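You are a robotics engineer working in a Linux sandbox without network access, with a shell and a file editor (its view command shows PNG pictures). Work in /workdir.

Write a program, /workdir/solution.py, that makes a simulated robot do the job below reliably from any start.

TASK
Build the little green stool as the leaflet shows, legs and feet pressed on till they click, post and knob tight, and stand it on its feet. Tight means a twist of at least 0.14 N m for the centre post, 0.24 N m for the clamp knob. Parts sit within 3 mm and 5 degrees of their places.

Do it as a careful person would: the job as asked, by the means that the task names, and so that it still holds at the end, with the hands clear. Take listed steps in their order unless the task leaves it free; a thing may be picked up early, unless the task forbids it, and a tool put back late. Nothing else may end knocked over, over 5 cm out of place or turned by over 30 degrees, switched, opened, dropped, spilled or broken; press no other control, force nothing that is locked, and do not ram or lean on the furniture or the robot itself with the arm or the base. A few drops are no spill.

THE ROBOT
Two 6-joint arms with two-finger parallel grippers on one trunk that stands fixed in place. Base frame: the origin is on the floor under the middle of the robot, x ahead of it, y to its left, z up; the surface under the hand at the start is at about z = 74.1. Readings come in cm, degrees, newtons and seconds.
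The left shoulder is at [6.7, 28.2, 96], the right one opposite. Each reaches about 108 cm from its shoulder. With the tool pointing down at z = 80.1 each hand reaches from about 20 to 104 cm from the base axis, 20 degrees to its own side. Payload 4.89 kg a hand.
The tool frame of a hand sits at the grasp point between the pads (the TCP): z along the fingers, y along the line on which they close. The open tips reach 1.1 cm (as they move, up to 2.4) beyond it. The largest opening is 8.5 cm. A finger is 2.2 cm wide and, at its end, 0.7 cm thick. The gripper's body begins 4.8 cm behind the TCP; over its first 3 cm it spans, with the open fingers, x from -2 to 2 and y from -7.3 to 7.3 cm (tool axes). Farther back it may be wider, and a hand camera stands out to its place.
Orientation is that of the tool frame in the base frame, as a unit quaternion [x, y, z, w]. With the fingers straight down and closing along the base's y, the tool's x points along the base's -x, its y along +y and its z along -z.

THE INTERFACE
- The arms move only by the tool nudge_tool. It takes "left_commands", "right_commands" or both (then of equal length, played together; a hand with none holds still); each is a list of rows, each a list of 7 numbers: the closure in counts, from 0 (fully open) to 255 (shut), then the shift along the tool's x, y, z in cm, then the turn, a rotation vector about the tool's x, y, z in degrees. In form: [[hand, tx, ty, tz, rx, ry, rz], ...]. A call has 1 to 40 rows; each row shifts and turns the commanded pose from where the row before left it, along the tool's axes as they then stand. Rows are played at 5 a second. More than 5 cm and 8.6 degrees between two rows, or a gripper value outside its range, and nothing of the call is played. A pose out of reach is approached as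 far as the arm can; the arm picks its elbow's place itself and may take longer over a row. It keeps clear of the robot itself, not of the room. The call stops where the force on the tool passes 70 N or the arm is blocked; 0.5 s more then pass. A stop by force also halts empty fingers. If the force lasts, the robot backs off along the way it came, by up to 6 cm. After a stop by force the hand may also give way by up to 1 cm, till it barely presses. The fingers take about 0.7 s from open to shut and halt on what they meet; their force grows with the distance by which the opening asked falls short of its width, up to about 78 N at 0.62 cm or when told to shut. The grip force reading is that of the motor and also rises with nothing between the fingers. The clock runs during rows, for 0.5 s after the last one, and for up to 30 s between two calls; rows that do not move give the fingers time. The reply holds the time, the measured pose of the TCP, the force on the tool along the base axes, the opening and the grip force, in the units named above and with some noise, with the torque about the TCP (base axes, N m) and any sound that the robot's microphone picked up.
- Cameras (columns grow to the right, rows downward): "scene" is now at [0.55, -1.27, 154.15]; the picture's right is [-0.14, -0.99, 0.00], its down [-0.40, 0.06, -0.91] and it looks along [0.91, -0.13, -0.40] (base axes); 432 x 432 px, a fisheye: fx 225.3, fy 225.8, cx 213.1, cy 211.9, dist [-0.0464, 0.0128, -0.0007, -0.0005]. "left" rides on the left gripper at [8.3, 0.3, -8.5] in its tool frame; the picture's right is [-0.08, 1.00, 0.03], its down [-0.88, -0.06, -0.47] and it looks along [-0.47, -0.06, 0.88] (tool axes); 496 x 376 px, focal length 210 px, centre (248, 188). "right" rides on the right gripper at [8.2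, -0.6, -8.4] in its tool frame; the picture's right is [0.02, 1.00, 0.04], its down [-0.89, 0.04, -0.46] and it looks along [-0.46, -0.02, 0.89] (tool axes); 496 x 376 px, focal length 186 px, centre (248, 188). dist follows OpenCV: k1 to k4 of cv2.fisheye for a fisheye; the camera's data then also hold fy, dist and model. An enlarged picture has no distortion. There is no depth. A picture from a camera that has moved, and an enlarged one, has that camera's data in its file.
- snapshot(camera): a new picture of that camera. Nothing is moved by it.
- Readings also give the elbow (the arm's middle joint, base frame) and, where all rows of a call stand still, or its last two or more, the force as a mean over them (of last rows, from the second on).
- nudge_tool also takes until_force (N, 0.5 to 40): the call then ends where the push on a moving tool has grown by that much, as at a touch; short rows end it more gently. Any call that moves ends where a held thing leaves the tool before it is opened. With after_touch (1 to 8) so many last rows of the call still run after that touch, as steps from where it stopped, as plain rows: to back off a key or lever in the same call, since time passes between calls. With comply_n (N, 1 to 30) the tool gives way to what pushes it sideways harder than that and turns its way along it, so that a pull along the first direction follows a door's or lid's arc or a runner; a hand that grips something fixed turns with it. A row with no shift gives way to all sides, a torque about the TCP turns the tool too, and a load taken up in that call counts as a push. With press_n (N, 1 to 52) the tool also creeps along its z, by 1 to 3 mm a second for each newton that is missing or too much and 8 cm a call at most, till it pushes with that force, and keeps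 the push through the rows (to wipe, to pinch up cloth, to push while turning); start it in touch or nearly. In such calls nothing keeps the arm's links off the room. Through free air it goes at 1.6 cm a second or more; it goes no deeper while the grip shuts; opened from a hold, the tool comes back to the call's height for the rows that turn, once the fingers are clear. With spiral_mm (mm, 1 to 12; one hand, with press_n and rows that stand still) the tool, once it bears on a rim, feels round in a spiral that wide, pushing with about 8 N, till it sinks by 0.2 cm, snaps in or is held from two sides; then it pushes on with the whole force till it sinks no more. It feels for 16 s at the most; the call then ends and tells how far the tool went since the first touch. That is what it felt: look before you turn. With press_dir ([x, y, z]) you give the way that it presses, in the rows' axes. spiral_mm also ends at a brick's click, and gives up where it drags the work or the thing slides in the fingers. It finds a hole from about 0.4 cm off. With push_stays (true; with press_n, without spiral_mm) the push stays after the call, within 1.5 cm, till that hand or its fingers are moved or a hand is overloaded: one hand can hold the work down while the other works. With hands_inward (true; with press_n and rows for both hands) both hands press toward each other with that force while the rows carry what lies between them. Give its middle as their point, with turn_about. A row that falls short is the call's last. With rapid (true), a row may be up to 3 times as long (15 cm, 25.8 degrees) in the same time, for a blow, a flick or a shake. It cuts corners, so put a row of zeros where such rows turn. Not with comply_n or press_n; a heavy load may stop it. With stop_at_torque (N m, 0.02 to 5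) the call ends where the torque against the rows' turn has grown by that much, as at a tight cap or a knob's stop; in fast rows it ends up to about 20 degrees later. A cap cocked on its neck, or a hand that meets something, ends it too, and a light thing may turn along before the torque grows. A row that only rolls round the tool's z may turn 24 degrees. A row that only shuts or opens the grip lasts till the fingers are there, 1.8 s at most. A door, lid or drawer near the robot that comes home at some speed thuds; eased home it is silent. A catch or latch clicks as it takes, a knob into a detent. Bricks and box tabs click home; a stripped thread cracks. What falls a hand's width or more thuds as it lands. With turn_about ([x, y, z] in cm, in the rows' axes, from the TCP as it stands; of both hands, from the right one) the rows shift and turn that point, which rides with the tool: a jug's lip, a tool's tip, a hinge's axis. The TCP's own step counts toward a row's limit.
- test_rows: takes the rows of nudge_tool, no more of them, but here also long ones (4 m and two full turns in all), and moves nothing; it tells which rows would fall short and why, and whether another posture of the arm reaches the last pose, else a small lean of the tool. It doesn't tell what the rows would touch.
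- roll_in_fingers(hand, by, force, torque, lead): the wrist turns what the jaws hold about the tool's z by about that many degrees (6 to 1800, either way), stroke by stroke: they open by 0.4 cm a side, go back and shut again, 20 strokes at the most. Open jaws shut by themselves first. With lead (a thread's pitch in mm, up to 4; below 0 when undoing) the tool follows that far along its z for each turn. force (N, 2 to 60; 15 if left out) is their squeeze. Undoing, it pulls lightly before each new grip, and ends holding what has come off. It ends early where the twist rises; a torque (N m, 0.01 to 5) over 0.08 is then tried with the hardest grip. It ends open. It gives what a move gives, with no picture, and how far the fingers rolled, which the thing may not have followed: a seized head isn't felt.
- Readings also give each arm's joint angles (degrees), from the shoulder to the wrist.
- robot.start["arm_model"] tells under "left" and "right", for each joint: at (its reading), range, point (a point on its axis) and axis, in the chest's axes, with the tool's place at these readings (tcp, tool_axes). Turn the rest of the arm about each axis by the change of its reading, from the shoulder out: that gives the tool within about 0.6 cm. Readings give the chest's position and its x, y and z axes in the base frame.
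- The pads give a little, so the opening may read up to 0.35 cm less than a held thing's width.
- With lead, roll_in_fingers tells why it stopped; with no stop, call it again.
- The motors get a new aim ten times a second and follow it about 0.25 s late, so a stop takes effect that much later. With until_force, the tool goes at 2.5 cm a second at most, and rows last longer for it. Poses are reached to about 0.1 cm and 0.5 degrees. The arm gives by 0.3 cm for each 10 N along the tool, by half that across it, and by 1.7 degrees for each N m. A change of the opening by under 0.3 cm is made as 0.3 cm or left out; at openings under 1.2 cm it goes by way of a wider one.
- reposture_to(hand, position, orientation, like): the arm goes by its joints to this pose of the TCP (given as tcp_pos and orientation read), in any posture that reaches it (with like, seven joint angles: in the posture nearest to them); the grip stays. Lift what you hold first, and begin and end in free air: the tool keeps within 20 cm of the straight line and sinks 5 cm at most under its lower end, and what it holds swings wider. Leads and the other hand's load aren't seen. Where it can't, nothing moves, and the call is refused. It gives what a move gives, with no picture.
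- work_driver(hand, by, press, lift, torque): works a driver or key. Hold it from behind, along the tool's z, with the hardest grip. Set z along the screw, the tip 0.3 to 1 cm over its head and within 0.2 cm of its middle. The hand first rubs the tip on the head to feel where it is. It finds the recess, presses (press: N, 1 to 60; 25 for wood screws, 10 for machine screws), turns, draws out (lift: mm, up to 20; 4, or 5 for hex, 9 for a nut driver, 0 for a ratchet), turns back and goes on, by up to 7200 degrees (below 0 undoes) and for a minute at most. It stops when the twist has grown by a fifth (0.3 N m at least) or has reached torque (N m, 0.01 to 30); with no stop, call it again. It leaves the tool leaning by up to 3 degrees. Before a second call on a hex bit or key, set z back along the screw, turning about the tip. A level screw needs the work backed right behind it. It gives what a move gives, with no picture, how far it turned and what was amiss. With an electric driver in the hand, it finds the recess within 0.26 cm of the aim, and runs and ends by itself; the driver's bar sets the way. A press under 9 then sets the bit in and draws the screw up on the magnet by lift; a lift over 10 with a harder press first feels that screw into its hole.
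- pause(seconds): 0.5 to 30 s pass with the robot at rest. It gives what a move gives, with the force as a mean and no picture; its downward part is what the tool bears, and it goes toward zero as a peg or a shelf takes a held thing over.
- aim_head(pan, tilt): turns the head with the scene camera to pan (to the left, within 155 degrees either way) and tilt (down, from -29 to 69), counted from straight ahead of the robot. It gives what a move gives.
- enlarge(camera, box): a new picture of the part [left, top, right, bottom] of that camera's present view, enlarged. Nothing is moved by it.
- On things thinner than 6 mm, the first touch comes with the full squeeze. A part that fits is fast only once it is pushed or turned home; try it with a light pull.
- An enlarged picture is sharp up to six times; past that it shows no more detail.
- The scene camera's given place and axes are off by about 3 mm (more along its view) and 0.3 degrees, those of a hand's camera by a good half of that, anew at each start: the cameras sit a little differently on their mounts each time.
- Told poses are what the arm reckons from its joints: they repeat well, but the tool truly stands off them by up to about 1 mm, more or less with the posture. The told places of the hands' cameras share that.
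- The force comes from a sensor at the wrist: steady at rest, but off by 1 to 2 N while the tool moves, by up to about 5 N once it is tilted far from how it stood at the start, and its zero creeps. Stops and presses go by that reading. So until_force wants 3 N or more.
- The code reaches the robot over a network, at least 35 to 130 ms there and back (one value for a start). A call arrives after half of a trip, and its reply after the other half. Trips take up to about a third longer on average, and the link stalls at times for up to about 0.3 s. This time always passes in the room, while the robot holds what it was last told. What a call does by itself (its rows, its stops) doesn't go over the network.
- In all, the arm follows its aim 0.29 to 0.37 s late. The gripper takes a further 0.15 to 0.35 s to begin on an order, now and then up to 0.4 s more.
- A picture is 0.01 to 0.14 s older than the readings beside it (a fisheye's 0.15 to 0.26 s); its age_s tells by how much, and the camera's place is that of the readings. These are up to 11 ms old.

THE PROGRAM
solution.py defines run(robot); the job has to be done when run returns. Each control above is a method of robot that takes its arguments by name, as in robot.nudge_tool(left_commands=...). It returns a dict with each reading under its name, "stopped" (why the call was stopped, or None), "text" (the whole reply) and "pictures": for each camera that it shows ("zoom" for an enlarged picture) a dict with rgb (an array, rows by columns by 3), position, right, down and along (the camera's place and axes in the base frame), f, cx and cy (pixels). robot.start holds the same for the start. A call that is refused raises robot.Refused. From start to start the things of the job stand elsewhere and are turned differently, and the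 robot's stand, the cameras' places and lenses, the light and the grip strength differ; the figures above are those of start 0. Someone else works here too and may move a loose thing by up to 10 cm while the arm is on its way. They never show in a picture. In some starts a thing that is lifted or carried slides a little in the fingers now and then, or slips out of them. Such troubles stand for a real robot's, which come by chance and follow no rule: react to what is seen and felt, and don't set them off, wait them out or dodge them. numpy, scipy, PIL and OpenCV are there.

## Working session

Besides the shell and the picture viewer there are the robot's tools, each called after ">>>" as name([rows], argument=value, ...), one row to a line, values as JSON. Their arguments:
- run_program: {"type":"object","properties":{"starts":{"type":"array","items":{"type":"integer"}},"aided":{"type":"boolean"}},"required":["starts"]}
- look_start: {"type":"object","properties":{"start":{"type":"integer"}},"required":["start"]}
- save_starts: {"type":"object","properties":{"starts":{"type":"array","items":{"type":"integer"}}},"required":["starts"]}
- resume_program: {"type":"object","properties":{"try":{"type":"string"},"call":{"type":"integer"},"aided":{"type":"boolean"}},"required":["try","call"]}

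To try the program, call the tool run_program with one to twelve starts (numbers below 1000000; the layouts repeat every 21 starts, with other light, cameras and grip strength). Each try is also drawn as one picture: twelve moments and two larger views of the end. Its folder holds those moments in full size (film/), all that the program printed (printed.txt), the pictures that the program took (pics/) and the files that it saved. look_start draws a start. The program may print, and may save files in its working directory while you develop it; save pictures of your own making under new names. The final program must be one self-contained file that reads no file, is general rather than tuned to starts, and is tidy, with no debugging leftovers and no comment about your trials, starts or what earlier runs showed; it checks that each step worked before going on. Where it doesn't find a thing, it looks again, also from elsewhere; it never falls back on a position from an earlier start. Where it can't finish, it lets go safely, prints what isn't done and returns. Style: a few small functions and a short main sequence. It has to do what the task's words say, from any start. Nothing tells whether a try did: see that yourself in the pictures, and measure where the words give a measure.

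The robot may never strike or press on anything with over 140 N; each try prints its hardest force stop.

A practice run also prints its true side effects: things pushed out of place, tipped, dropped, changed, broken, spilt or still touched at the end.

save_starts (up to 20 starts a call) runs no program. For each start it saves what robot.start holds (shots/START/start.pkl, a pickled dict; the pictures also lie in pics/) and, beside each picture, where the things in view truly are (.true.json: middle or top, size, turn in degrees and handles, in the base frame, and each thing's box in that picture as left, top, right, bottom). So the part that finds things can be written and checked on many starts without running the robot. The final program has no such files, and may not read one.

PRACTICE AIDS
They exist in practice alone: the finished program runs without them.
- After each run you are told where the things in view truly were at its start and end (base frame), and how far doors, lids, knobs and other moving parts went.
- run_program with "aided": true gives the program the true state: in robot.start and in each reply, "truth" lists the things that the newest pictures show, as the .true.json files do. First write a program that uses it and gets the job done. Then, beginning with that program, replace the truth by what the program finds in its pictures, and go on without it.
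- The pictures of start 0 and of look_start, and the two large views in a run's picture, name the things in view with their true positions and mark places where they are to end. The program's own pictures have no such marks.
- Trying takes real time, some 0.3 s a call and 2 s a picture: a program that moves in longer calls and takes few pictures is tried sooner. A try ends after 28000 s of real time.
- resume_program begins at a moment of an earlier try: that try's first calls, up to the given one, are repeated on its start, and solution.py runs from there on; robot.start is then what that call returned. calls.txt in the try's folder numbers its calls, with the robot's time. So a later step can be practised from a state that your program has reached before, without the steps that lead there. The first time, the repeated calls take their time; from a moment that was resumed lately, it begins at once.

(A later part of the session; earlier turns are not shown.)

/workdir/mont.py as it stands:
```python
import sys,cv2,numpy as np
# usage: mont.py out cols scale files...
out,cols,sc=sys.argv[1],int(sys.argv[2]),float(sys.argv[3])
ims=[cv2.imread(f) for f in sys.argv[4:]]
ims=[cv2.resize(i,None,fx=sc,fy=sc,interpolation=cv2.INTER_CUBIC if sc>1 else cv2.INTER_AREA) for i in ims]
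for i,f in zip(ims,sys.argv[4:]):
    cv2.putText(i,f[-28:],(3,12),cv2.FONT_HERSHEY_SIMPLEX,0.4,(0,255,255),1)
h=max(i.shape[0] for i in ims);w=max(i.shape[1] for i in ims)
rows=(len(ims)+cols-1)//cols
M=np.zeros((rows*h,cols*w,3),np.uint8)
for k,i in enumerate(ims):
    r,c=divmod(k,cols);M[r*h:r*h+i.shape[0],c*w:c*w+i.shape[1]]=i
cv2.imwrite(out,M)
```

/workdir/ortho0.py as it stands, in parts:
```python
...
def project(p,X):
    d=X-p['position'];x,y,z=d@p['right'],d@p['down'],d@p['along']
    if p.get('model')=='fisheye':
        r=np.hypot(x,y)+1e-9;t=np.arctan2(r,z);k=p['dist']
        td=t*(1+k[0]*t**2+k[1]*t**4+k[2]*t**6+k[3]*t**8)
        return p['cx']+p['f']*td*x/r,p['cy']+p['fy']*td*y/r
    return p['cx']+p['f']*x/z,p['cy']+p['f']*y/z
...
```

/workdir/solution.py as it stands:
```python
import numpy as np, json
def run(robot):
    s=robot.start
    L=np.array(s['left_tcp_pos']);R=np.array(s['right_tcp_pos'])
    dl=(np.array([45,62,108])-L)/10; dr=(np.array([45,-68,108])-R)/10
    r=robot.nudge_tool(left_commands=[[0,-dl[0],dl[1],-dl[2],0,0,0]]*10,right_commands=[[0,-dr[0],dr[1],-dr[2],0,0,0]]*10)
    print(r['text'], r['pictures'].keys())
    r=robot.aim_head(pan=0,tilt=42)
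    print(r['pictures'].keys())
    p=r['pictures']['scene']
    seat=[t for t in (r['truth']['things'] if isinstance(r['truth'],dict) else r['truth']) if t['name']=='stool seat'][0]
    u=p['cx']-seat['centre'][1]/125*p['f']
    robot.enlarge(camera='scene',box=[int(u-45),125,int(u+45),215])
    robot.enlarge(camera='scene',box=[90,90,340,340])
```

View /tmp/m.png

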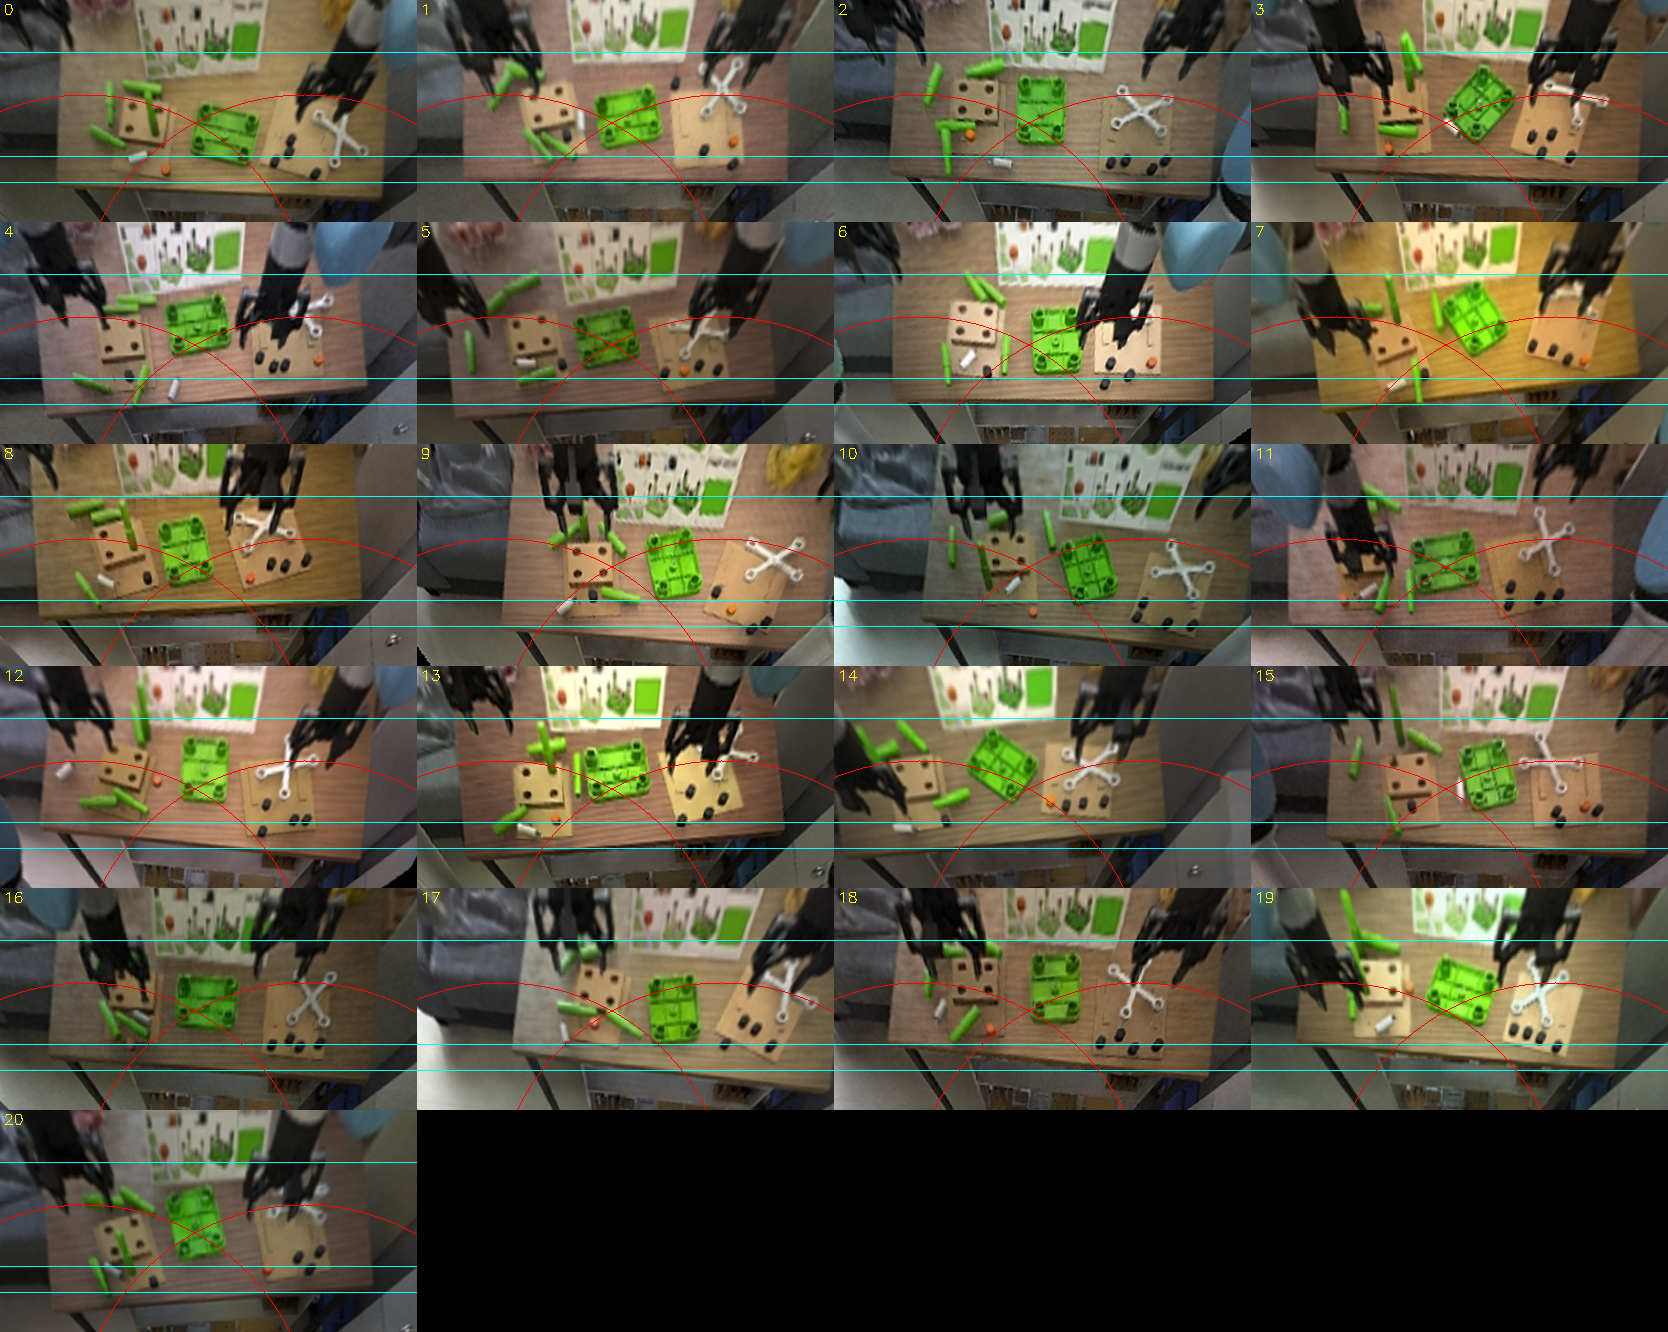

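```bash
mkdir -p /workdir/src /workdir/exp; cd /workdir; cat > exp/base.py <<'E'
import numpy as np, cv2, pickle, time
from scipy.spatial.transform import Rotation as Rot
UP=np.array([0,0,1.]);DOWN=np.diag([-1.,1,-1])
LOG=open('log.txt','w')
np.set_printoptions(precision=2,suppress=True,linewidth=200)
def log(*a): print(*a,file=LOG,flush=True)
def unit(v): v=np.asarray(v,float);return v/np.linalg.norm(v)
def rot(ax,deg): return Rot.from_rotvec(unit(ax)*np.radians(deg)).as_matrix()
def pose(p,R=DOWN):
    T=np.eye(4);T[:3,:3]=R;T[:3,3]=p;return T
def shifted(T,d):
    T=T.copy();T[:3,3]+=d;return T
def orient(yaw=0,tilt=0,az=None):
    az=yaw if az is None else az
    return rot(rot(UP,az)@[0,-1,0],tilt)@rot(UP,yaw)@DOWN
def cnt(w): return float(np.clip(255*(1-w/8.5),0,255))
class Rig:
    def __init__(s,robot):
        s.robot=robot;s.state=dict(robot.start);s.L=Arm(s,'left');s.R=Arm(s,'right');s.n=0
    def call(s,name,**k):
        r=getattr(s.robot,name)(**k);s.state.update(r);s.n+=1
        extra=[l for l in r['text'].split('\n') if not l.startswith(('t:','left_','right_','left joints','right joints','chest','head pan'))]
        if name not in('snapshot','enlarge'):
            h=k.get('hand') or ('left' if 'left_commands' in k else 'right')
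            log(s.n,name,h,{a:b for a,b in k.items() if 'commands' not in a and a!='hand'},'t',r.get('t'),r.get(h+'_tcp_pos'),'F',r.get(h+'_contact_force'),'M',r.get(h+'_moment'),'op',r.get(h+'_opening'),r.get(h+'_gripper_force'),r['stopped'],extra)
        return r
    def snap(s,c): return s.call('snapshot',camera=c)['pictures'][c]
    def zoom(s,c,box): return s.call('enlarge',camera=c,box=[int(b) for b in box])['pictures']['zoom']
    def truth(s,name):
        t=s.state['truth'];t=t['things'] if isinstance(t,dict) else t
        return [x for x in t if x['name']==name]
class Arm:
    def __init__(s,rig,name):
        s.rig=rig;s.name=name;s.grip=255 if rig.state.get(name+'_gripper_force',0)>10 else cnt(rig.state.get(name+'_opening',8.5))
    def get(s,k): return s.rig.state[s.name+'_'+k]
    @property
    def T(s): return pose(s.get('tcp_pos'),Rot.from_quat(s.get('orientation')).as_matrix())
    def rows(s,Ts,step=4,turn=8):
        rows=[];A=s.T
        for B in Ts:
            d=B[:3,3]-A[:3,3];rv=Rot.from_matrix(A[:3,:3].T@B[:3,:3]).as_rotvec()
            n=max(1,int(np.ceil(max(np.linalg.norm(d)/step,np.degrees(np.linalg.norm(rv))/turn))))
            for i in range(n):
                R=A[:3,:3]@Rot.from_rotvec(rv*i/n).as_matrix()
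                rows.append([s.grip,*map(float,R.T@d/n),*map(float,np.degrees(rv)/n)])
            A=B
        return rows
    def play(s,rows,**k): return s.rig.call('nudge_tool',**{s.name+'_commands':rows},**k)
    def move(s,*Ts,step=4,turn=8,still=0,**k):
        rows=s.rows(Ts,step,turn)+[[s.grip,0,0,0,0,0,0]]*still
        for i in range(0,len(rows),40):
            r=s.play(rows[i:i+40],**k)
            if r['stopped']:break
        B=Ts[-1];log('     err',s.T[:3,3]-B[:3,3],np.degrees(Rot.from_matrix(s.T[:3,:3]@B[:3,:3].T).as_rotvec()),s.get('joint angles'))
        return r
    def hand(s,c):
        s.grip=c;return s.play([[c,0,0,0,0,0,0]])
E
cat > exp/e1.py <<'E'
def run(robot):
    g=Rig(robot);L,R=g.L,g.R
    g.call('aim_head',pan=0,tilt=42)
    g.zoom('scene',[178,142,222,186]);g.zoom('scene',[208,142,252,186]);g.zoom('scene',[178,160,222,204]);g.zoom('scene',[208,160,252,204])
    T=pose([62,10,100]);L.move(T);L.move(T);L.move(T)
    for i in range(3): L.play([[0,0,0,0,0,0,0]])
    for i in range(3): L.play([[0,0.05,0,0,0,0,0]])
    for c in (30,60,90,120,150,180,210,230,255,120,0): L.hand(c)
    g.zoom('scene',[125,130,235,240])
    L.hand(150);g.zoom('scene',[125,130,235,240]);g.snap('left')
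    L.move(pose([62,10,100],orient(90)));g.zoom('scene',[125,130,235,240])
    L.move(pose([62,10,100],orient(-10)),pose([62,10,100],orient(-90)));g.zoom('scene',[125,130,235,240])
    L.hand(0)
    L.move(pose([68,19.6,86],orient(0)));g.snap('left');g.zoom('left',[148,130,348,280])
    L.move(pose([68,22,86],orient(-60,40)));g.zoom('left',[148,100,348,250])
    L.move(pose([55,35,105]))
    R.move(pose([76.5,-11.5,90]));g.snap('right');g.zoom('right',[190,110,310,200])
    R.move(pose([76.5,-11.5,90],orient(0,40)),pose([66.5,-11.5,84],orient(0,40)));g.snap('right');g.zoom('right',[190,110,310,200])
    log(g.state['truth'])
    log(robot.test_rows(right_commands=[[0,0,0,100,0,0,0]]))
E
cat exp/base.py exp/e1.py > solution.py
```

```text
(no output)
```

>>> run_program(starts=[0], aided=true)

```text
start 0: the program ran to its end; ended at 53 s after 47 calls; force stops 0; side effects: none; picture: runs/007_start0/film.png
truly, at the start (base frame, cm): stool seat middle [76.5, -11.5, 75.9], turned -103.0 degrees; cross brace middle [76.2, -54.3, 75.8], turned -158.0 degrees; centre post middle [67.9, 19.6, 76.1], turned 19.0 degrees; stool leg middle [75.0, 31.5, 75.9], turned -14.0 degrees; stool leg middle [75.8, 13.9, 82.1], turned -60.0 degrees; stool leg middle [87.5, 30.8, 75.6], turned 179.0 degrees; stool leg middle [93.7, 18.9, 75.6], turned 81.0 degrees; clamp knob middle [63.4, 10.4, 75.8], turned -104.0 degrees; rubber foot middle [66.3, -30.0, 76.0], turned -119.0 degrees; rubber foot middle [61.8, -45.0, 76.0], turned 179.0 degrees; rubber foot middle [69.6, -35.2, 76.0], turned -117.0 degrees; rubber foot middle [74.2, -35.9, 76.0], turned 69.0 degrees; stool brace insert middle [76.8, -40.9, 74.8], turned -106.0 degrees; stool leg insert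 middle [76.1, 18.7, 75.6], turned -99.0 degrees
truly, at the end (base frame, cm): stool seat middle [76.5, -11.5, 75.9], turned -103.0 degrees; cross brace middle [76.2, -54.3, 75.8], turned -158.0 degrees; centre post middle [67.9, 19.6, 76.1], turned 19.0 degrees; stool leg middle [75.0, 31.5, 75.9], turned -14.0 degrees; stool leg middle [75.8, 13.9, 82.1], turned -60.0 degrees; stool leg middle [87.5, 30.8, 75.6], turned 179.0 degrees; stool leg middle [93.7, 18.9, 75.6], turned 81.0 degrees; clamp knob middle [63.4, 10.4, 75.8], turned -104.0 degrees; rubber foot middle [66.3, -30.0, 76.0], turned -119.0 degrees; rubber foot middle [69.6, -35.2, 76.0], turned -117.0 degrees; rubber foot middle [74.2, -35.9, 76.0], turned 69.0 degrees; stool brace insert middle [76.8, -40.9, 74.8], turned -106.0 degrees; stool leg insert middle [76.1, 18.7, 75.6], turned -99.0 degrees; stool leaflet middle [109.7, -2.6, 87.3], turned -86.0 degrees
```

```bash
cd /workdir; d=$(ls -d runs/*|tail -1); echo $d; cut -c1-260 $d/log.txt; python3 mont.py /tmp/m.png 4 1.0 $(ls $d/pics/*.png|tail -n +4)
```

```text
runs/007_start0
1 aim_head right {'pan': 0, 'tilt': 42} t 1.3 [56.35, -31.34, 101.48] F [0.0, 0.1, 0.1] M [-0.02, 0.0, 0.01] op 8.53 0.2 None []
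6 nudge_tool left {} t 3.7 [61.95, 9.95, 99.92] F [0.1, 0.3, 0.3] M [-0.04, 0.03, 0.0] op 8.53 0.1 None []
     err [-0.05 -0.05 -0.08] [ 0.11 -0.11  0.  ] [17.8, 21.5, 0.0, 85.5, 107.0, 90.1, 17.9]
7 nudge_tool left {} t 4.6 [62.04, 10.0, 100.03] F [-0.1, 0.1, 0.3] M [-0.01, 0.01, 0.0] op 8.53 0.0 None []
     err [0.04 0.   0.03] [0.   0.   0.11] [17.8, 21.5, 0.0, 85.2, 106.8, 90.0, 17.8]
8 nudge_tool left {} t 5.5 [61.95, 9.97, 100.04] F [0.0, 0.2, 0.1] M [-0.03, 0.01, 0.0] op 8.53 0.0 None []
     err [-0.05 -0.03  0.04] [ 0.   -0.11  0.11] [17.8, 21.4, 0.0, 85.4, 106.9, 90.0, 17.8]
9 nudge_tool left {} t 6.5 [61.96, 9.97, 100.04] F [0.1, 0.1, -0.4] M [-0.02, 0.03, 0.0] op 8.53 0.0 None []
10 nudge_tool left {} t 7.4 [61.96, 9.97, 100.04] F [0.0, 0.1, 0.0] M [-0.02, 0.02, 0.0] op 8.53 0.0 None []
11 nudge_tool left {} t 8.3 [61.95, 9.97, 100.04] F [-0.1, 0.1, 0.1] M [-0.02, 0.0, 0.0] op 8.53 0.1 None []
12 nudge_tool left {} t 9.3 [61.96, 9.97, 100.04] F [0.2, 0.4, 0.4] M [-0.05, 0.04, 0.0] op 8.53 0.0 None []
13 nudge_tool left {} t 10.2 [61.85, 10.0, 100.04] F [-0.1, 0.4, 0.2] M [-0.05, -0.01, 0.01] op 8.53 0.0 None []
14 nudge_tool left {} t 11.1 [61.86, 10.0, 100.04] F [0.2, 0.3, 0.0] M [-0.04, 0.03, 0.0] op 8.53 0.0 None []
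15 nudge_tool left {} t 12.4 [61.86, 10.0, 100.04] F [0.2, 0.3, -0.2] M [-0.03, 0.04, 0.0] op 7.51 0.1 None []
16 nudge_tool left {} t 13.8 [61.86, 10.0, 100.04] F [0.3, 0.2, -0.3] M [-0.02, 0.05, 0.0] op 6.53 0.1 None []
17 nudge_tool left {} t 15.1 [61.86, 10.0, 100.04] F [-0.1, 0.4, -0.2] M [-0.04, 0.0, 0.01] op 5.51 0.0 None []
18 nudge_tool left {} t 16.4 [61.86, 10.0, 100.04] F [0.0, 0.5, -0.1] M [-0.06, 0.02, 0.0] op 4.52 0.1 None []
19 nudge_tool left {} t 17.8 [61.86, 10.0, 100.04] F [0.2, 0.4, -0.1] M [-0.04, 0.05, 0.0] op 3.51 0.1 None []
20 nudge_tool left {} t 19.1 [61.86, 10.0, 100.04] F [-0.1, 0.1, -0.2] M [0.01, 0.0, 0.01] op 2.52 0.0 None []
21 nudge_tool left {} t 20.4 [61.86, 10.0, 100.04] F [0.0, 0.3, -0.2] M [-0.03, 0.02, 0.0] op 1.51 0.1 None []
22 nudge_tool left {} t 21.6 [61.86, 10.0, 100.04] F [0.0, 0.2, 0.1] M [-0.01, 0.01, 0.0] op 0.87 0.0 None []
23 nudge_tool left {} t 22.9 [61.86, 10.0, 100.04] F [0.3, 0.1, 0.2] M [0.0, 0.06, 0.0] op 0.0 62.2 None []
24 nudge_tool left {} t 24.4 [61.86, 10.0, 100.04] F [0.2, 0.1, -0.1] M [0.01, 0.03, 0.01] op 4.52 0.0 None []
25 nudge_tool left {} t 25.9 [61.86, 10.0, 100.04] F [0.2, 0.0, -0.2] M [0.02, 0.05, 0.0] op 8.53 0.1 None []
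27 nudge_tool left {} t 27.9 [61.86, 10.0, 100.04] F [0.2, -0.1, -0.4] M [0.02, 0.03, 0.0] op 3.51 0.1 None []
30 nudge_tool left {} t 31.2 [61.94, 10.07, 100.0] F [0.1, 0.3, -0.2] M [-0.04, 0.03, 0.0] op 3.51 0.0 None []
     err [-0.06  0.07  0.  ] [-0.08  0.08  0.16] [17.7, 21.4, 0.0, 85.5, 106.8, 90.0, 107.9]
32 nudge_tool left {} t 36.7 [62.01, 9.92, 100.0] F [-0.1, 0.2, 0.1] M [-0.02, -0.01, 0.0] op 3.51 0.1 None []
     err [ 0.01 -0.08  0.  ] [-0.    0.16 -0.16] [17.8, 21.6, 0.0, 85.2, 106.7, 90.0, -72.3]
34 nudge_tool left {} t 38.5 [62.01, 9.92, 100.0] F [-0.1, 0.0, 0.0] M [0.0, -0.01, 0.01] op 8.53 0.0 None []
35 nudge_tool left {} t 41.6 [68.0, 19.63, 85.97] F [-0.2, -0.1, -0.2] M [0.01, -0.03, 0.01] op 8.53 0.0 None []
     err [ 0.    0.03 -0.03] [-0.11 -0.11  0.23] [8.1, 31.4, 0.0, 93.0, 124.5, 89.9, 8.3]
38 nudge_tool left {} t 44.4 [68.08, 21.99, 86.01] F [0.4, -1.7, -0.7] M [0.19, 0.01, 0.06] op 8.53 0.1 None []
     err [ 0.08 -0.01  0.01] [ 0.02 -0.27 -0.08] [-7.3, 28.9, 0.0, 115.3, 162.2, 53.6, -61.5]
40 nudge_tool left {} t 47.1 [55.0, 35.0, 105.08] F [0.0, -0.1, 0.0] M [0.01, 0.03, -0.01] op 8.53 0.1 None []
     err [0.   0.   0.08] [ 0.23  0.   -0.11] [-7.4, -0.6, 0.0, 104.2, 103.7, 90.2, -7.6]
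41 nudge_tool right {} t 49.6 [76.48, -11.48, 90.04] F [-0.5, -0.6, -0.1] M [0.07, -0.07, 0.0] op 8.53 0.1 None []
     err [-0.02  0.02  0.04] [-0.11  0.11  0.11] [13.4, 42.5, 0.0, 66.9, 109.3, 90.1, 13.3]
44 nudge_tool right {} t 52.3 [66.51, -11.49, 83.94] F [-1.2, 0.0, -0.2] M [0.0, -0.19, -0.02] op 8.53 0.1 None []
     err [ 0.01  0.01 -0.06] [ 0.18 -0.24  0.19] [19.8, 36.4, 0.0, 113.8, 188.7, 102.5, 15.3]
[{'name': 'stool seat', 'centre': [76.5, -11.5, 75.9], 'size': [23.2, 18.1, 3.7], 'yaw': -103.0, 'tilt': 0, 'foot_top_z': [74.1, 77.7]}, {'name': 'cross brace', 'centre': [76.2, -54.3, 75.8], 'size': [21.1, 16.1, 1.2], 'yaw': -158.0, 'tilt': 5, 'foot_top_z': [
{'stopped': None, 'text': 'right hand would fall short: row 1 (row 1: joint 2 at its end (1 is at the shoulder); short by 52.2 cm and 0.0 degrees; no clear posture reaches the last pose from here)', 'right hand would fall short': 'row 1 (row 1: joint 2 at its 
```

View /tmp/m.png

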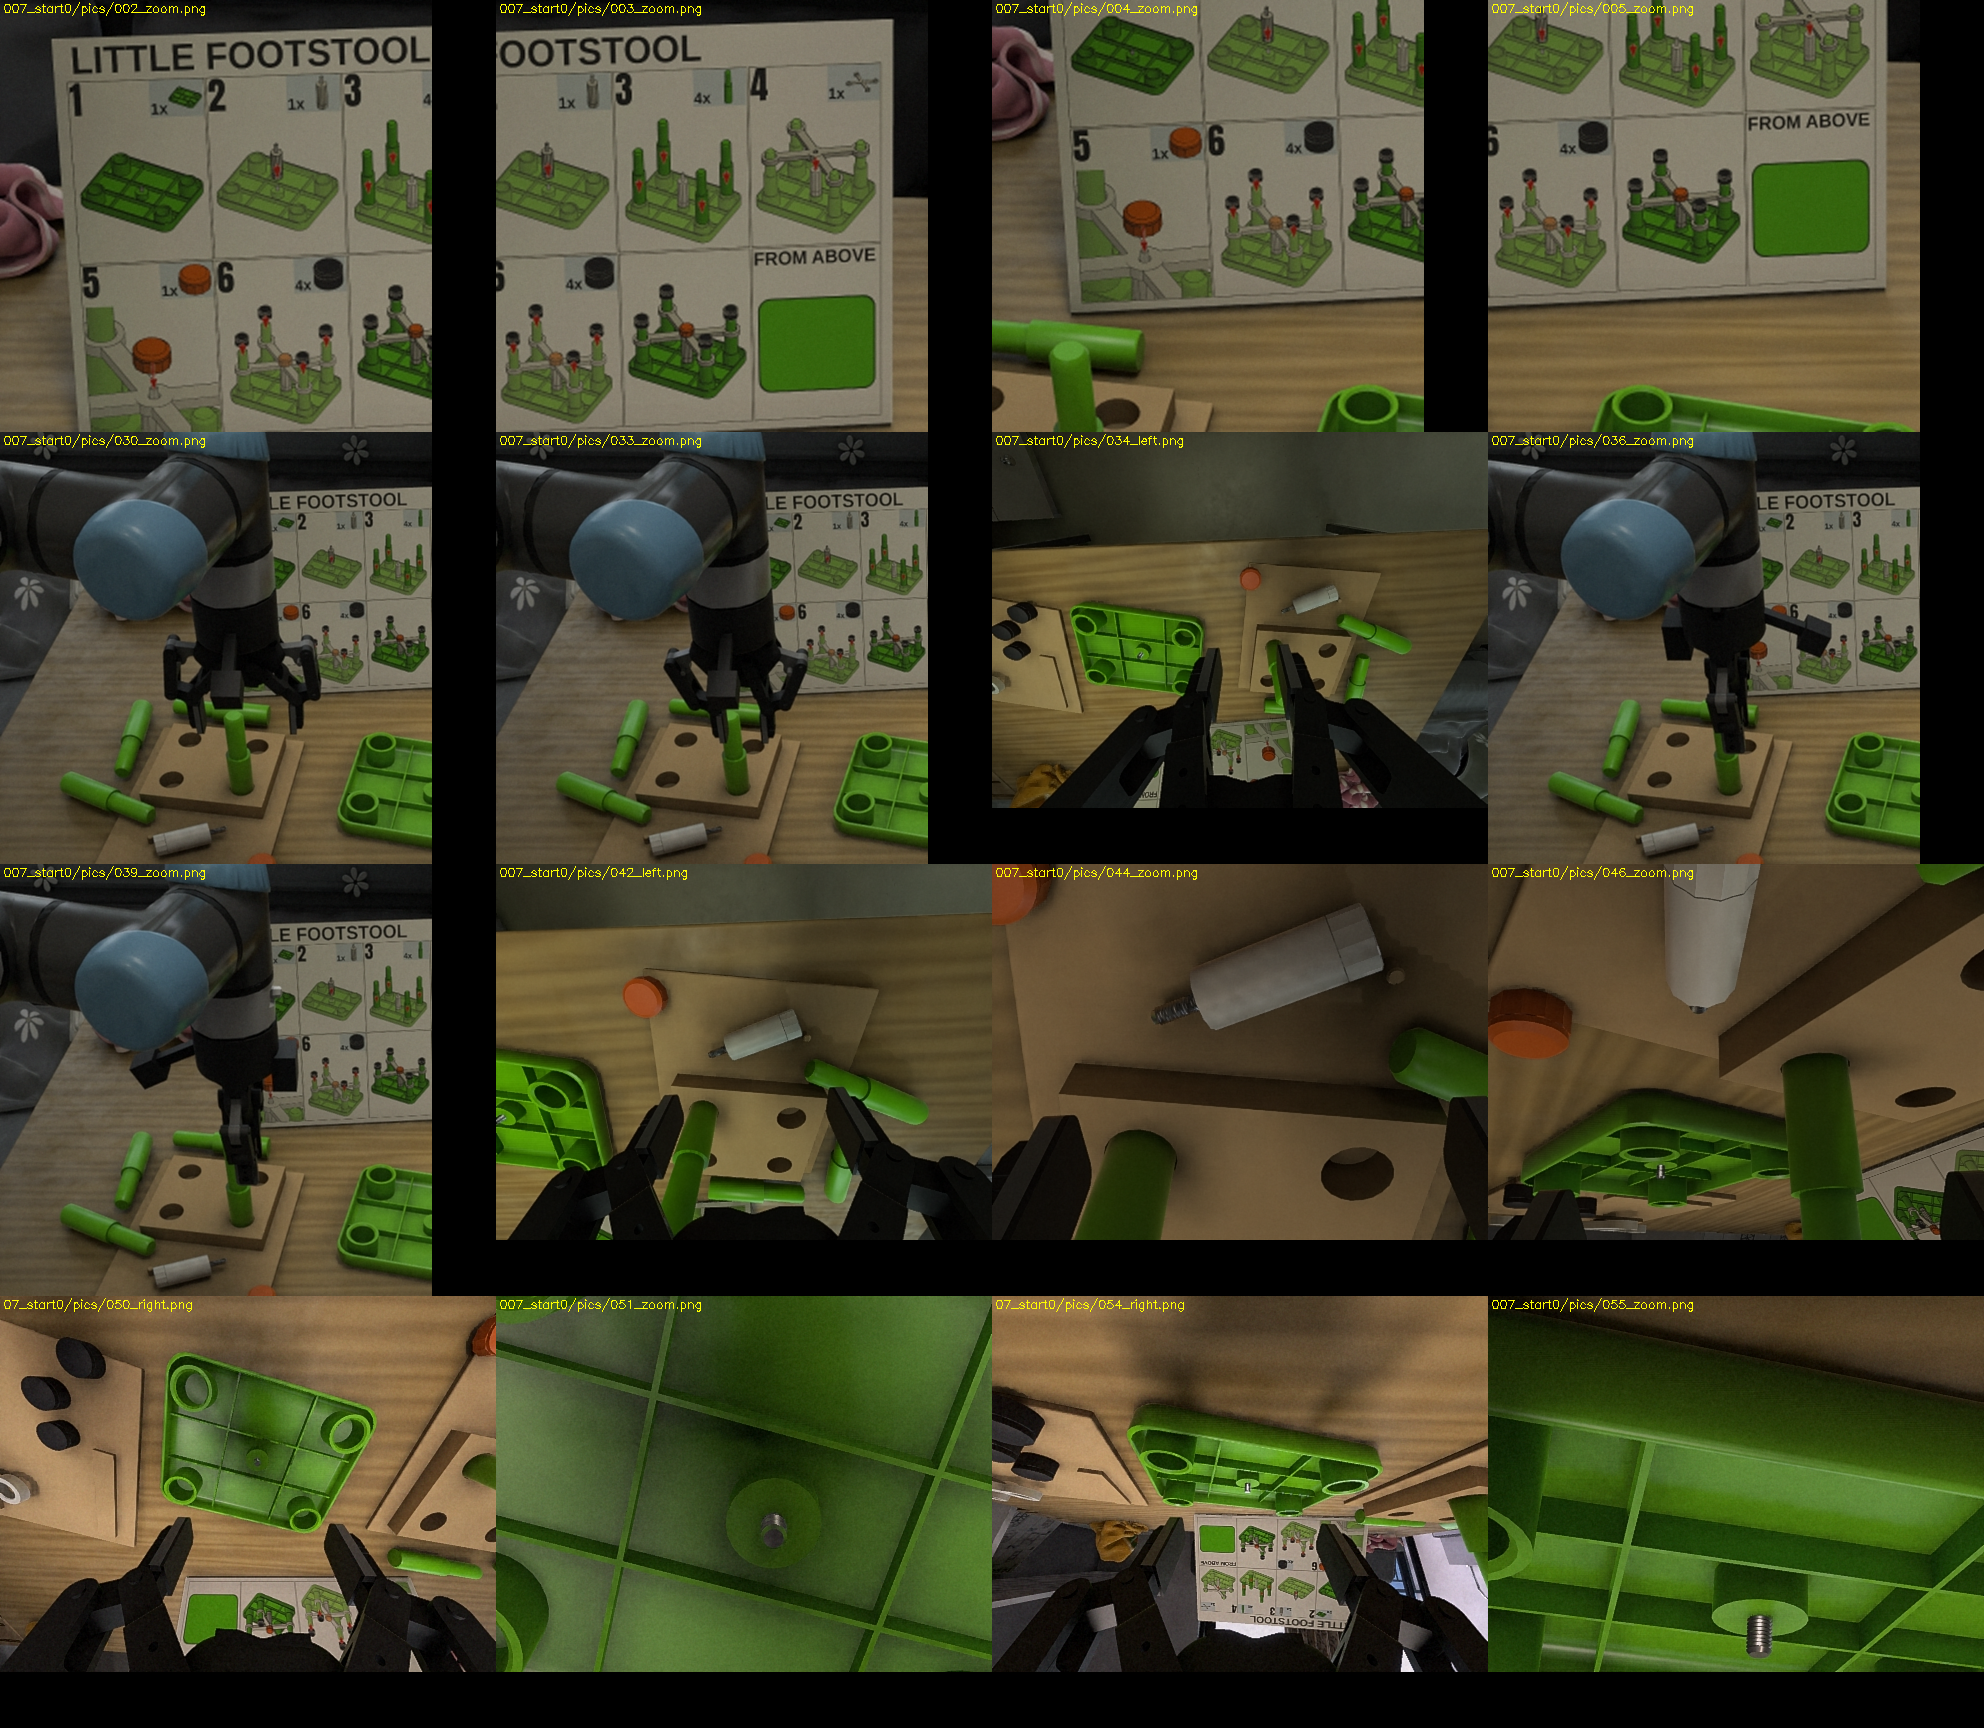

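```bash
cd /workdir; cat > dev.py <<'E'
import json,cv2,numpy as np
def load(f):
    f=f.replace('.png','').replace('.json','')
    p=json.load(open(f+'.json'))
    for k in('position','right','down','along','dist'):
        if k in p:p[k]=np.array(p[k])
    p['rgb']=cv2.imread(f+'.png')[:,:,::-1].copy();return p
def project(p,X):
    d=np.asarray(X)-p['position'];x,y,z=d@p['right'],d@p['down'],d@p['along']
    if p.get('model')=='fisheye':
        r=np.hypot(x,y)+1e-9;t=np.arctan2(r,z);k=p['dist']
        td=t*(1+k[0]*t**2+k[1]*t**4+k[2]*t**6+k[3]*t**8)
        return p['cx']+p['f']*td*x/r,p['cy']+p['fy']*td*y/r
    return p['cx']+p['f']*x/z,p['cy']+p['f']*y/z
def plane(p,c,ex,ey,w,h,S,grid=1,gain=1.6):
    a=np.arange(-w,w,1/S);b=np.arange(h,-h,-1/S)
    X=np.asarray(c)+a[None,:,None]*np.asarray(ex)+b[:,None,None]*np.asarray(ey)
    u,v=project(p,X)
    im=cv2.remap(p['rgb'][:,:,::-1].copy(),u.astype('f4'),v.astype('f4'),cv2.INTER_CUBIC)
    im=cv2.convertScaleAbs(im,alpha=gain)
    if grid:
        o=im.copy()
        for x in np.arange(-int(w),w,grid):
            cv2.line(o,(int(round((x+w)*S)),0),(int(round((x+w)*S)),9999),(255,255,0),1);cv2.putText(o,f'{x:g}',(int((x+w)*S)+2,12),0,.4,(0,255,255))
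        for y in np.arange(-int(h),h,grid):
            cv2.line(o,(0,int(round((h-y)*S))),(9999,int(round((h-y)*S))),(255,255,0),1);cv2.putText(o,f'{y:g}',(2,int((h-y)*S)-2),0,.4,(0,255,255))
        im=cv2.addWeighted(im,.55,o,.45,0)
    return im
def tile(ims,cols):
    h=max(i.shape[0] for i in ims);w=max(i.shape[1] for i in ims)
    rows=(len(ims)+cols-1)//cols
    M=np.zeros((rows*h,cols*w,3),np.uint8)
    for k,i in enumerate(ims):
        r,c=divmod(k,cols);M[r*h:r*h+i.shape[0],c*w:c*w+i.shape[1]]=i if i.ndim==3 else i[:,:,None]
    return M
def d(a): a=np.radians(a);return np.array([np.cos(a),np.sin(a),0])
E
python3 - <<'E'
import sys;sys.path.insert(0,'/workdir')
from dev import *
r='runs/007_start0/pics/';q='runs/003_start0/pics/'
ims=[plane(load(q+'007_zoom'),[76.5,-11.5,77.75],d(77),d(167),12,10,35),
 plane(load(q+'007_zoom'),[76.5,-11.5,76.1],d(77),d(167),12,10,35),
 np.vstack([plane(load(r+'044_zoom'),[67.9,19.6,76.12],d(-71),d(19),6,2,70),
 plane(load(q+'008_zoom'),[87.5,30.8,75.65],d(179),d(269),8.4,2,50),
 plane(load(r+'055_zoom'),[76.5,-11.5,76.1],d(90),[0,0,1],4.2,1.6,100)]),
 plane(load(q+'009_zoom'),[76.2,-54.3,76.4],d(22),d(112),12,10,35)]
cv2.imwrite('/tmp/m.png',tile(ims,2))
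E
```

```text
(no output)
```

View /tmp/m.png

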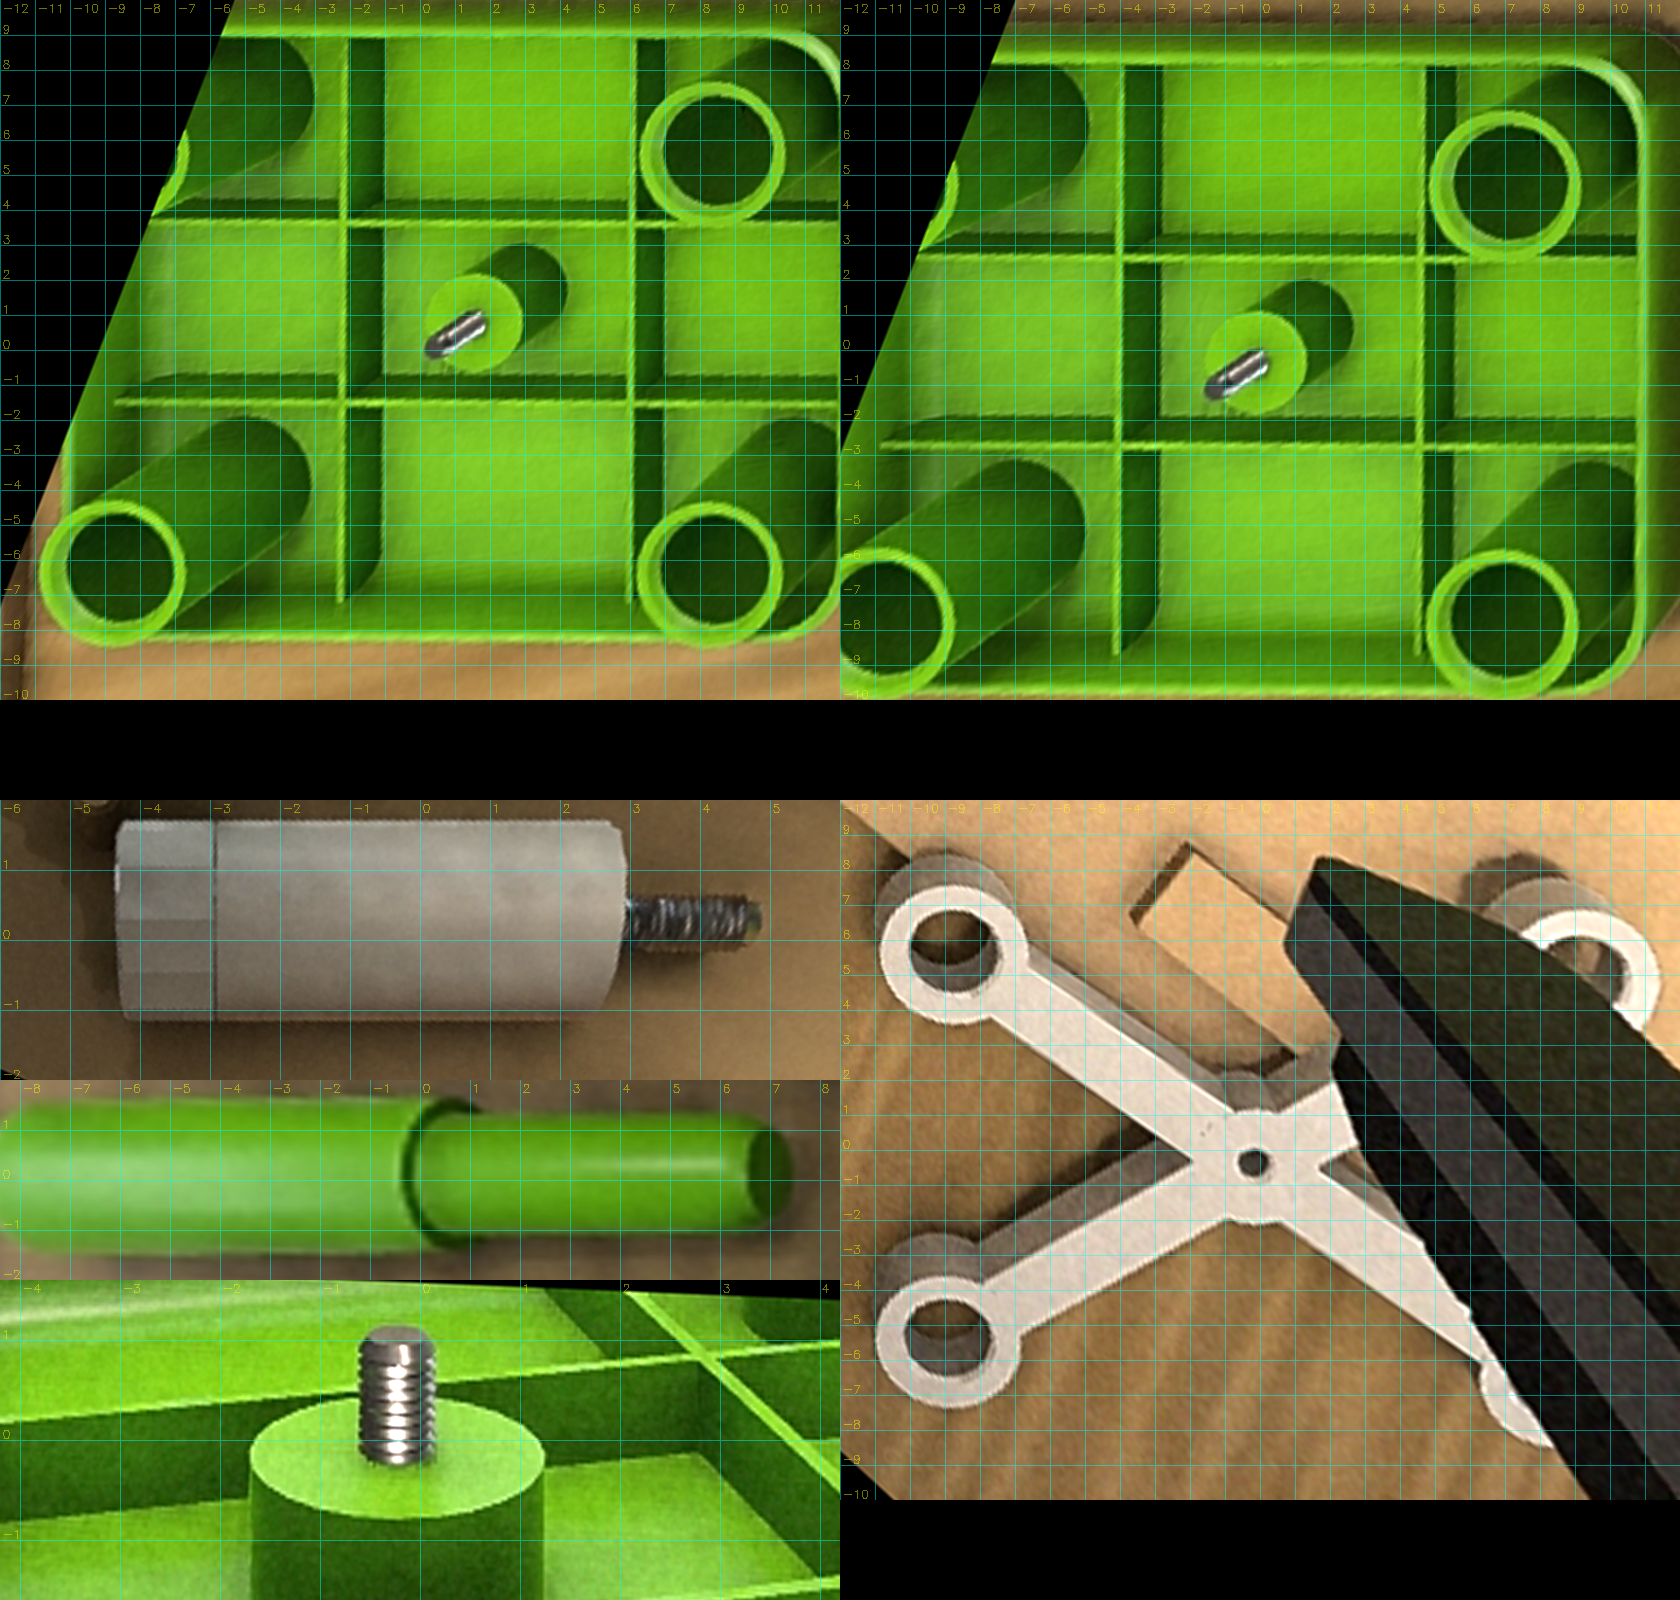

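```bash
cd /workdir; cat > exp/h.py <<'E'
def d(a): a=np.radians(a);return np.array([np.cos(a),np.sin(a),0])
def frame(z,x):
    z=unit(z);x=unit(x-z*(np.dot(x,z)));return np.stack([x,np.cross(z,x),z],1)
def tr(g,*names):
    g.snap('scene')
    for n in names: log('   TRUTH',[(t['centre'],t['yaw'],t['tilt']) for t in g.truth(n)])
def handover(g,H,dist,w,zoff):
    L,R=g.L,g.R
    a=unit([0,-1,1]);zl=unit([0,-1,-1])
    L.move(pose(H-zoff*zl,frame(zl,-a)))
    T=L.T;a=-T[:3,0];P=T[:3,3]+zoff*T[:3,2]
    RR=frame(-a,-T[:3,1]*np.sign(T[0,1]))
    R.grip=cnt(w+2);R.move(pose(P+a*(dist+9),RR));g.snap('right')
    R.move(pose(P+a*dist,RR),step=1.5)
    R.hand(255);g.zoom('scene',[150,150,250,250]);L.hand(cnt(5.5));g.snap('left');g.snap('right')
    L.move(shifted(L.T,-6*zl));L.move(pose([60,35,100]))
E
cat > exp/e2.py <<'E'
def run(robot):
    g=Rig(robot);L,R=g.L,g.R
    g.call('aim_head',pan=0,tilt=42)
    for c in (255,150,90,0):
        R.grip=c;R.move(pose([61,-10,78.5]));R.move(pose([61,-10,74]),step=.1,until_force=4);R.move(pose([61,-10,79]))
    R.move(pose([60,-25,100]))
    a=d(-71);c=np.array([67.9,19.6,76.12]);G=pose(c-3*a+[0,0,1.3],orient(-71))
    L.grip=cnt(4.5);L.move(shifted(G,[0,0,15]));L.move(shifted(G,[0,0,3]));L.move(G,step=.5,until_force=6);L.hand(255);L.move(shifted(G,[0,0,18]))
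    handover(g,np.array([70,0,98.]),5.0,2.6,1.3)
    R.move(pose([76.5,-11.5,86]));tr(g,'centre post','stool seat');g.zoom('scene',[205,185,265,245])
    R.move(pose([76.5,-11.5,82]),step=.15,until_force=3);tr(g,'centre post','stool seat')
    R.play([[255,0,0,0,0,0,0]]*10,press_n=8,spiral_mm=4);tr(g,'centre post','stool seat')
    for i in range(3):
        r=g.call('roll_in_fingers',hand='right',by=1080,force=15,torque=0.2,lead=1.5);tr(g,'centre post','stool seat')
    g.zoom('scene',[205,185,265,245])
E
cat > show.sh <<'E'
#!/bin/bash
cd /workdir; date; d=$(ls -d runs/*|tail -1); echo $d; grep -v '^     err' $d/log.txt | cut -c1-${1:-400}; python3 mont.py /tmp/m.png 4 0.9 $(ls $d/pics/*.png|grep -v -e /000_ -e _scene)
E
chmod +x show.sh; cat exp/base.py exp/h.py exp/e2.py > solution.py
```

```text
(no output)
```

>>> run_program(starts=[0], aided=true)

```text
start 0: the program ran to its end; ended at 284 s after 44 calls; force stops 0; side effects: the hand isn't clear of ks post; picture: runs/008_start0/film.png
truly, at the start (base frame, cm): stool seat middle [76.5, -11.5, 75.9], turned -103.0 degrees; cross brace middle [76.2, -54.3, 75.8], turned -158.0 degrees; centre post middle [67.9, 19.6, 76.1], turned 19.0 degrees; stool leg middle [75.0, 31.5, 75.9], turned -14.0 degrees; stool leg middle [75.8, 13.9, 82.1], turned -60.0 degrees; stool leg middle [87.5, 30.8, 75.6], turned 179.0 degrees; stool leg middle [93.7, 18.9, 75.6], turned 81.0 degrees; clamp knob middle [63.4, 10.4, 75.8], turned -104.0 degrees; rubber foot middle [66.3, -30.0, 76.0], turned -119.0 degrees; rubber foot middle [61.8, -45.0, 76.0], turned 179.0 degrees; rubber foot middle [69.6, -35.2, 76.0], turned -117.0 degrees; rubber foot middle [74.2, -35.9, 76.0], turned 69.0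 degrees; stool brace insert middle [76.8, -40.9, 74.8], turned -106.0 degrees; stool leg insert middle [76.1, 18.7, 75.6], turned -99.0 degrees
truly, at the end (base frame, cm): stool seat middle [76.3, -11.4, 75.9], turned -114.0 degrees; cross brace middle [76.2, -54.3, 75.8], turned -158.0 degrees; centre post middle [76.3, -11.4, 80.5], turned -101.0 degrees; stool leg middle [75.0, 31.5, 75.9], turned -14.0 degrees; stool leg middle [75.8, 13.9, 82.1], turned -60.0 degrees; stool leg middle [87.5, 30.8, 75.6], turned 179.0 degrees; stool leg middle [93.7, 18.9, 75.6], turned 81.0 degrees; clamp knob middle [63.4, 10.4, 75.8], turned -104.0 degrees; rubber foot middle [66.3, -30.0, 76.0], turned -119.0 degrees; rubber foot middle [61.8, -45.0, 76.0], turned 179.0 degrees; rubber foot middle [69.6, -35.2, 76.0], turned -117.0 degrees; rubber foot middle [74.2, -35.9, 76.0], turned 69.0 degrees; stool brace insert middle [76.8, -40.9, 74.8], turned -106.0 degrees; stool leg insert middle [76.1, 18.7, 75.6], turned -99.0 degrees; stool leaflet middle [109.7, -2.6, 87.3], turned -86.0 degrees
```

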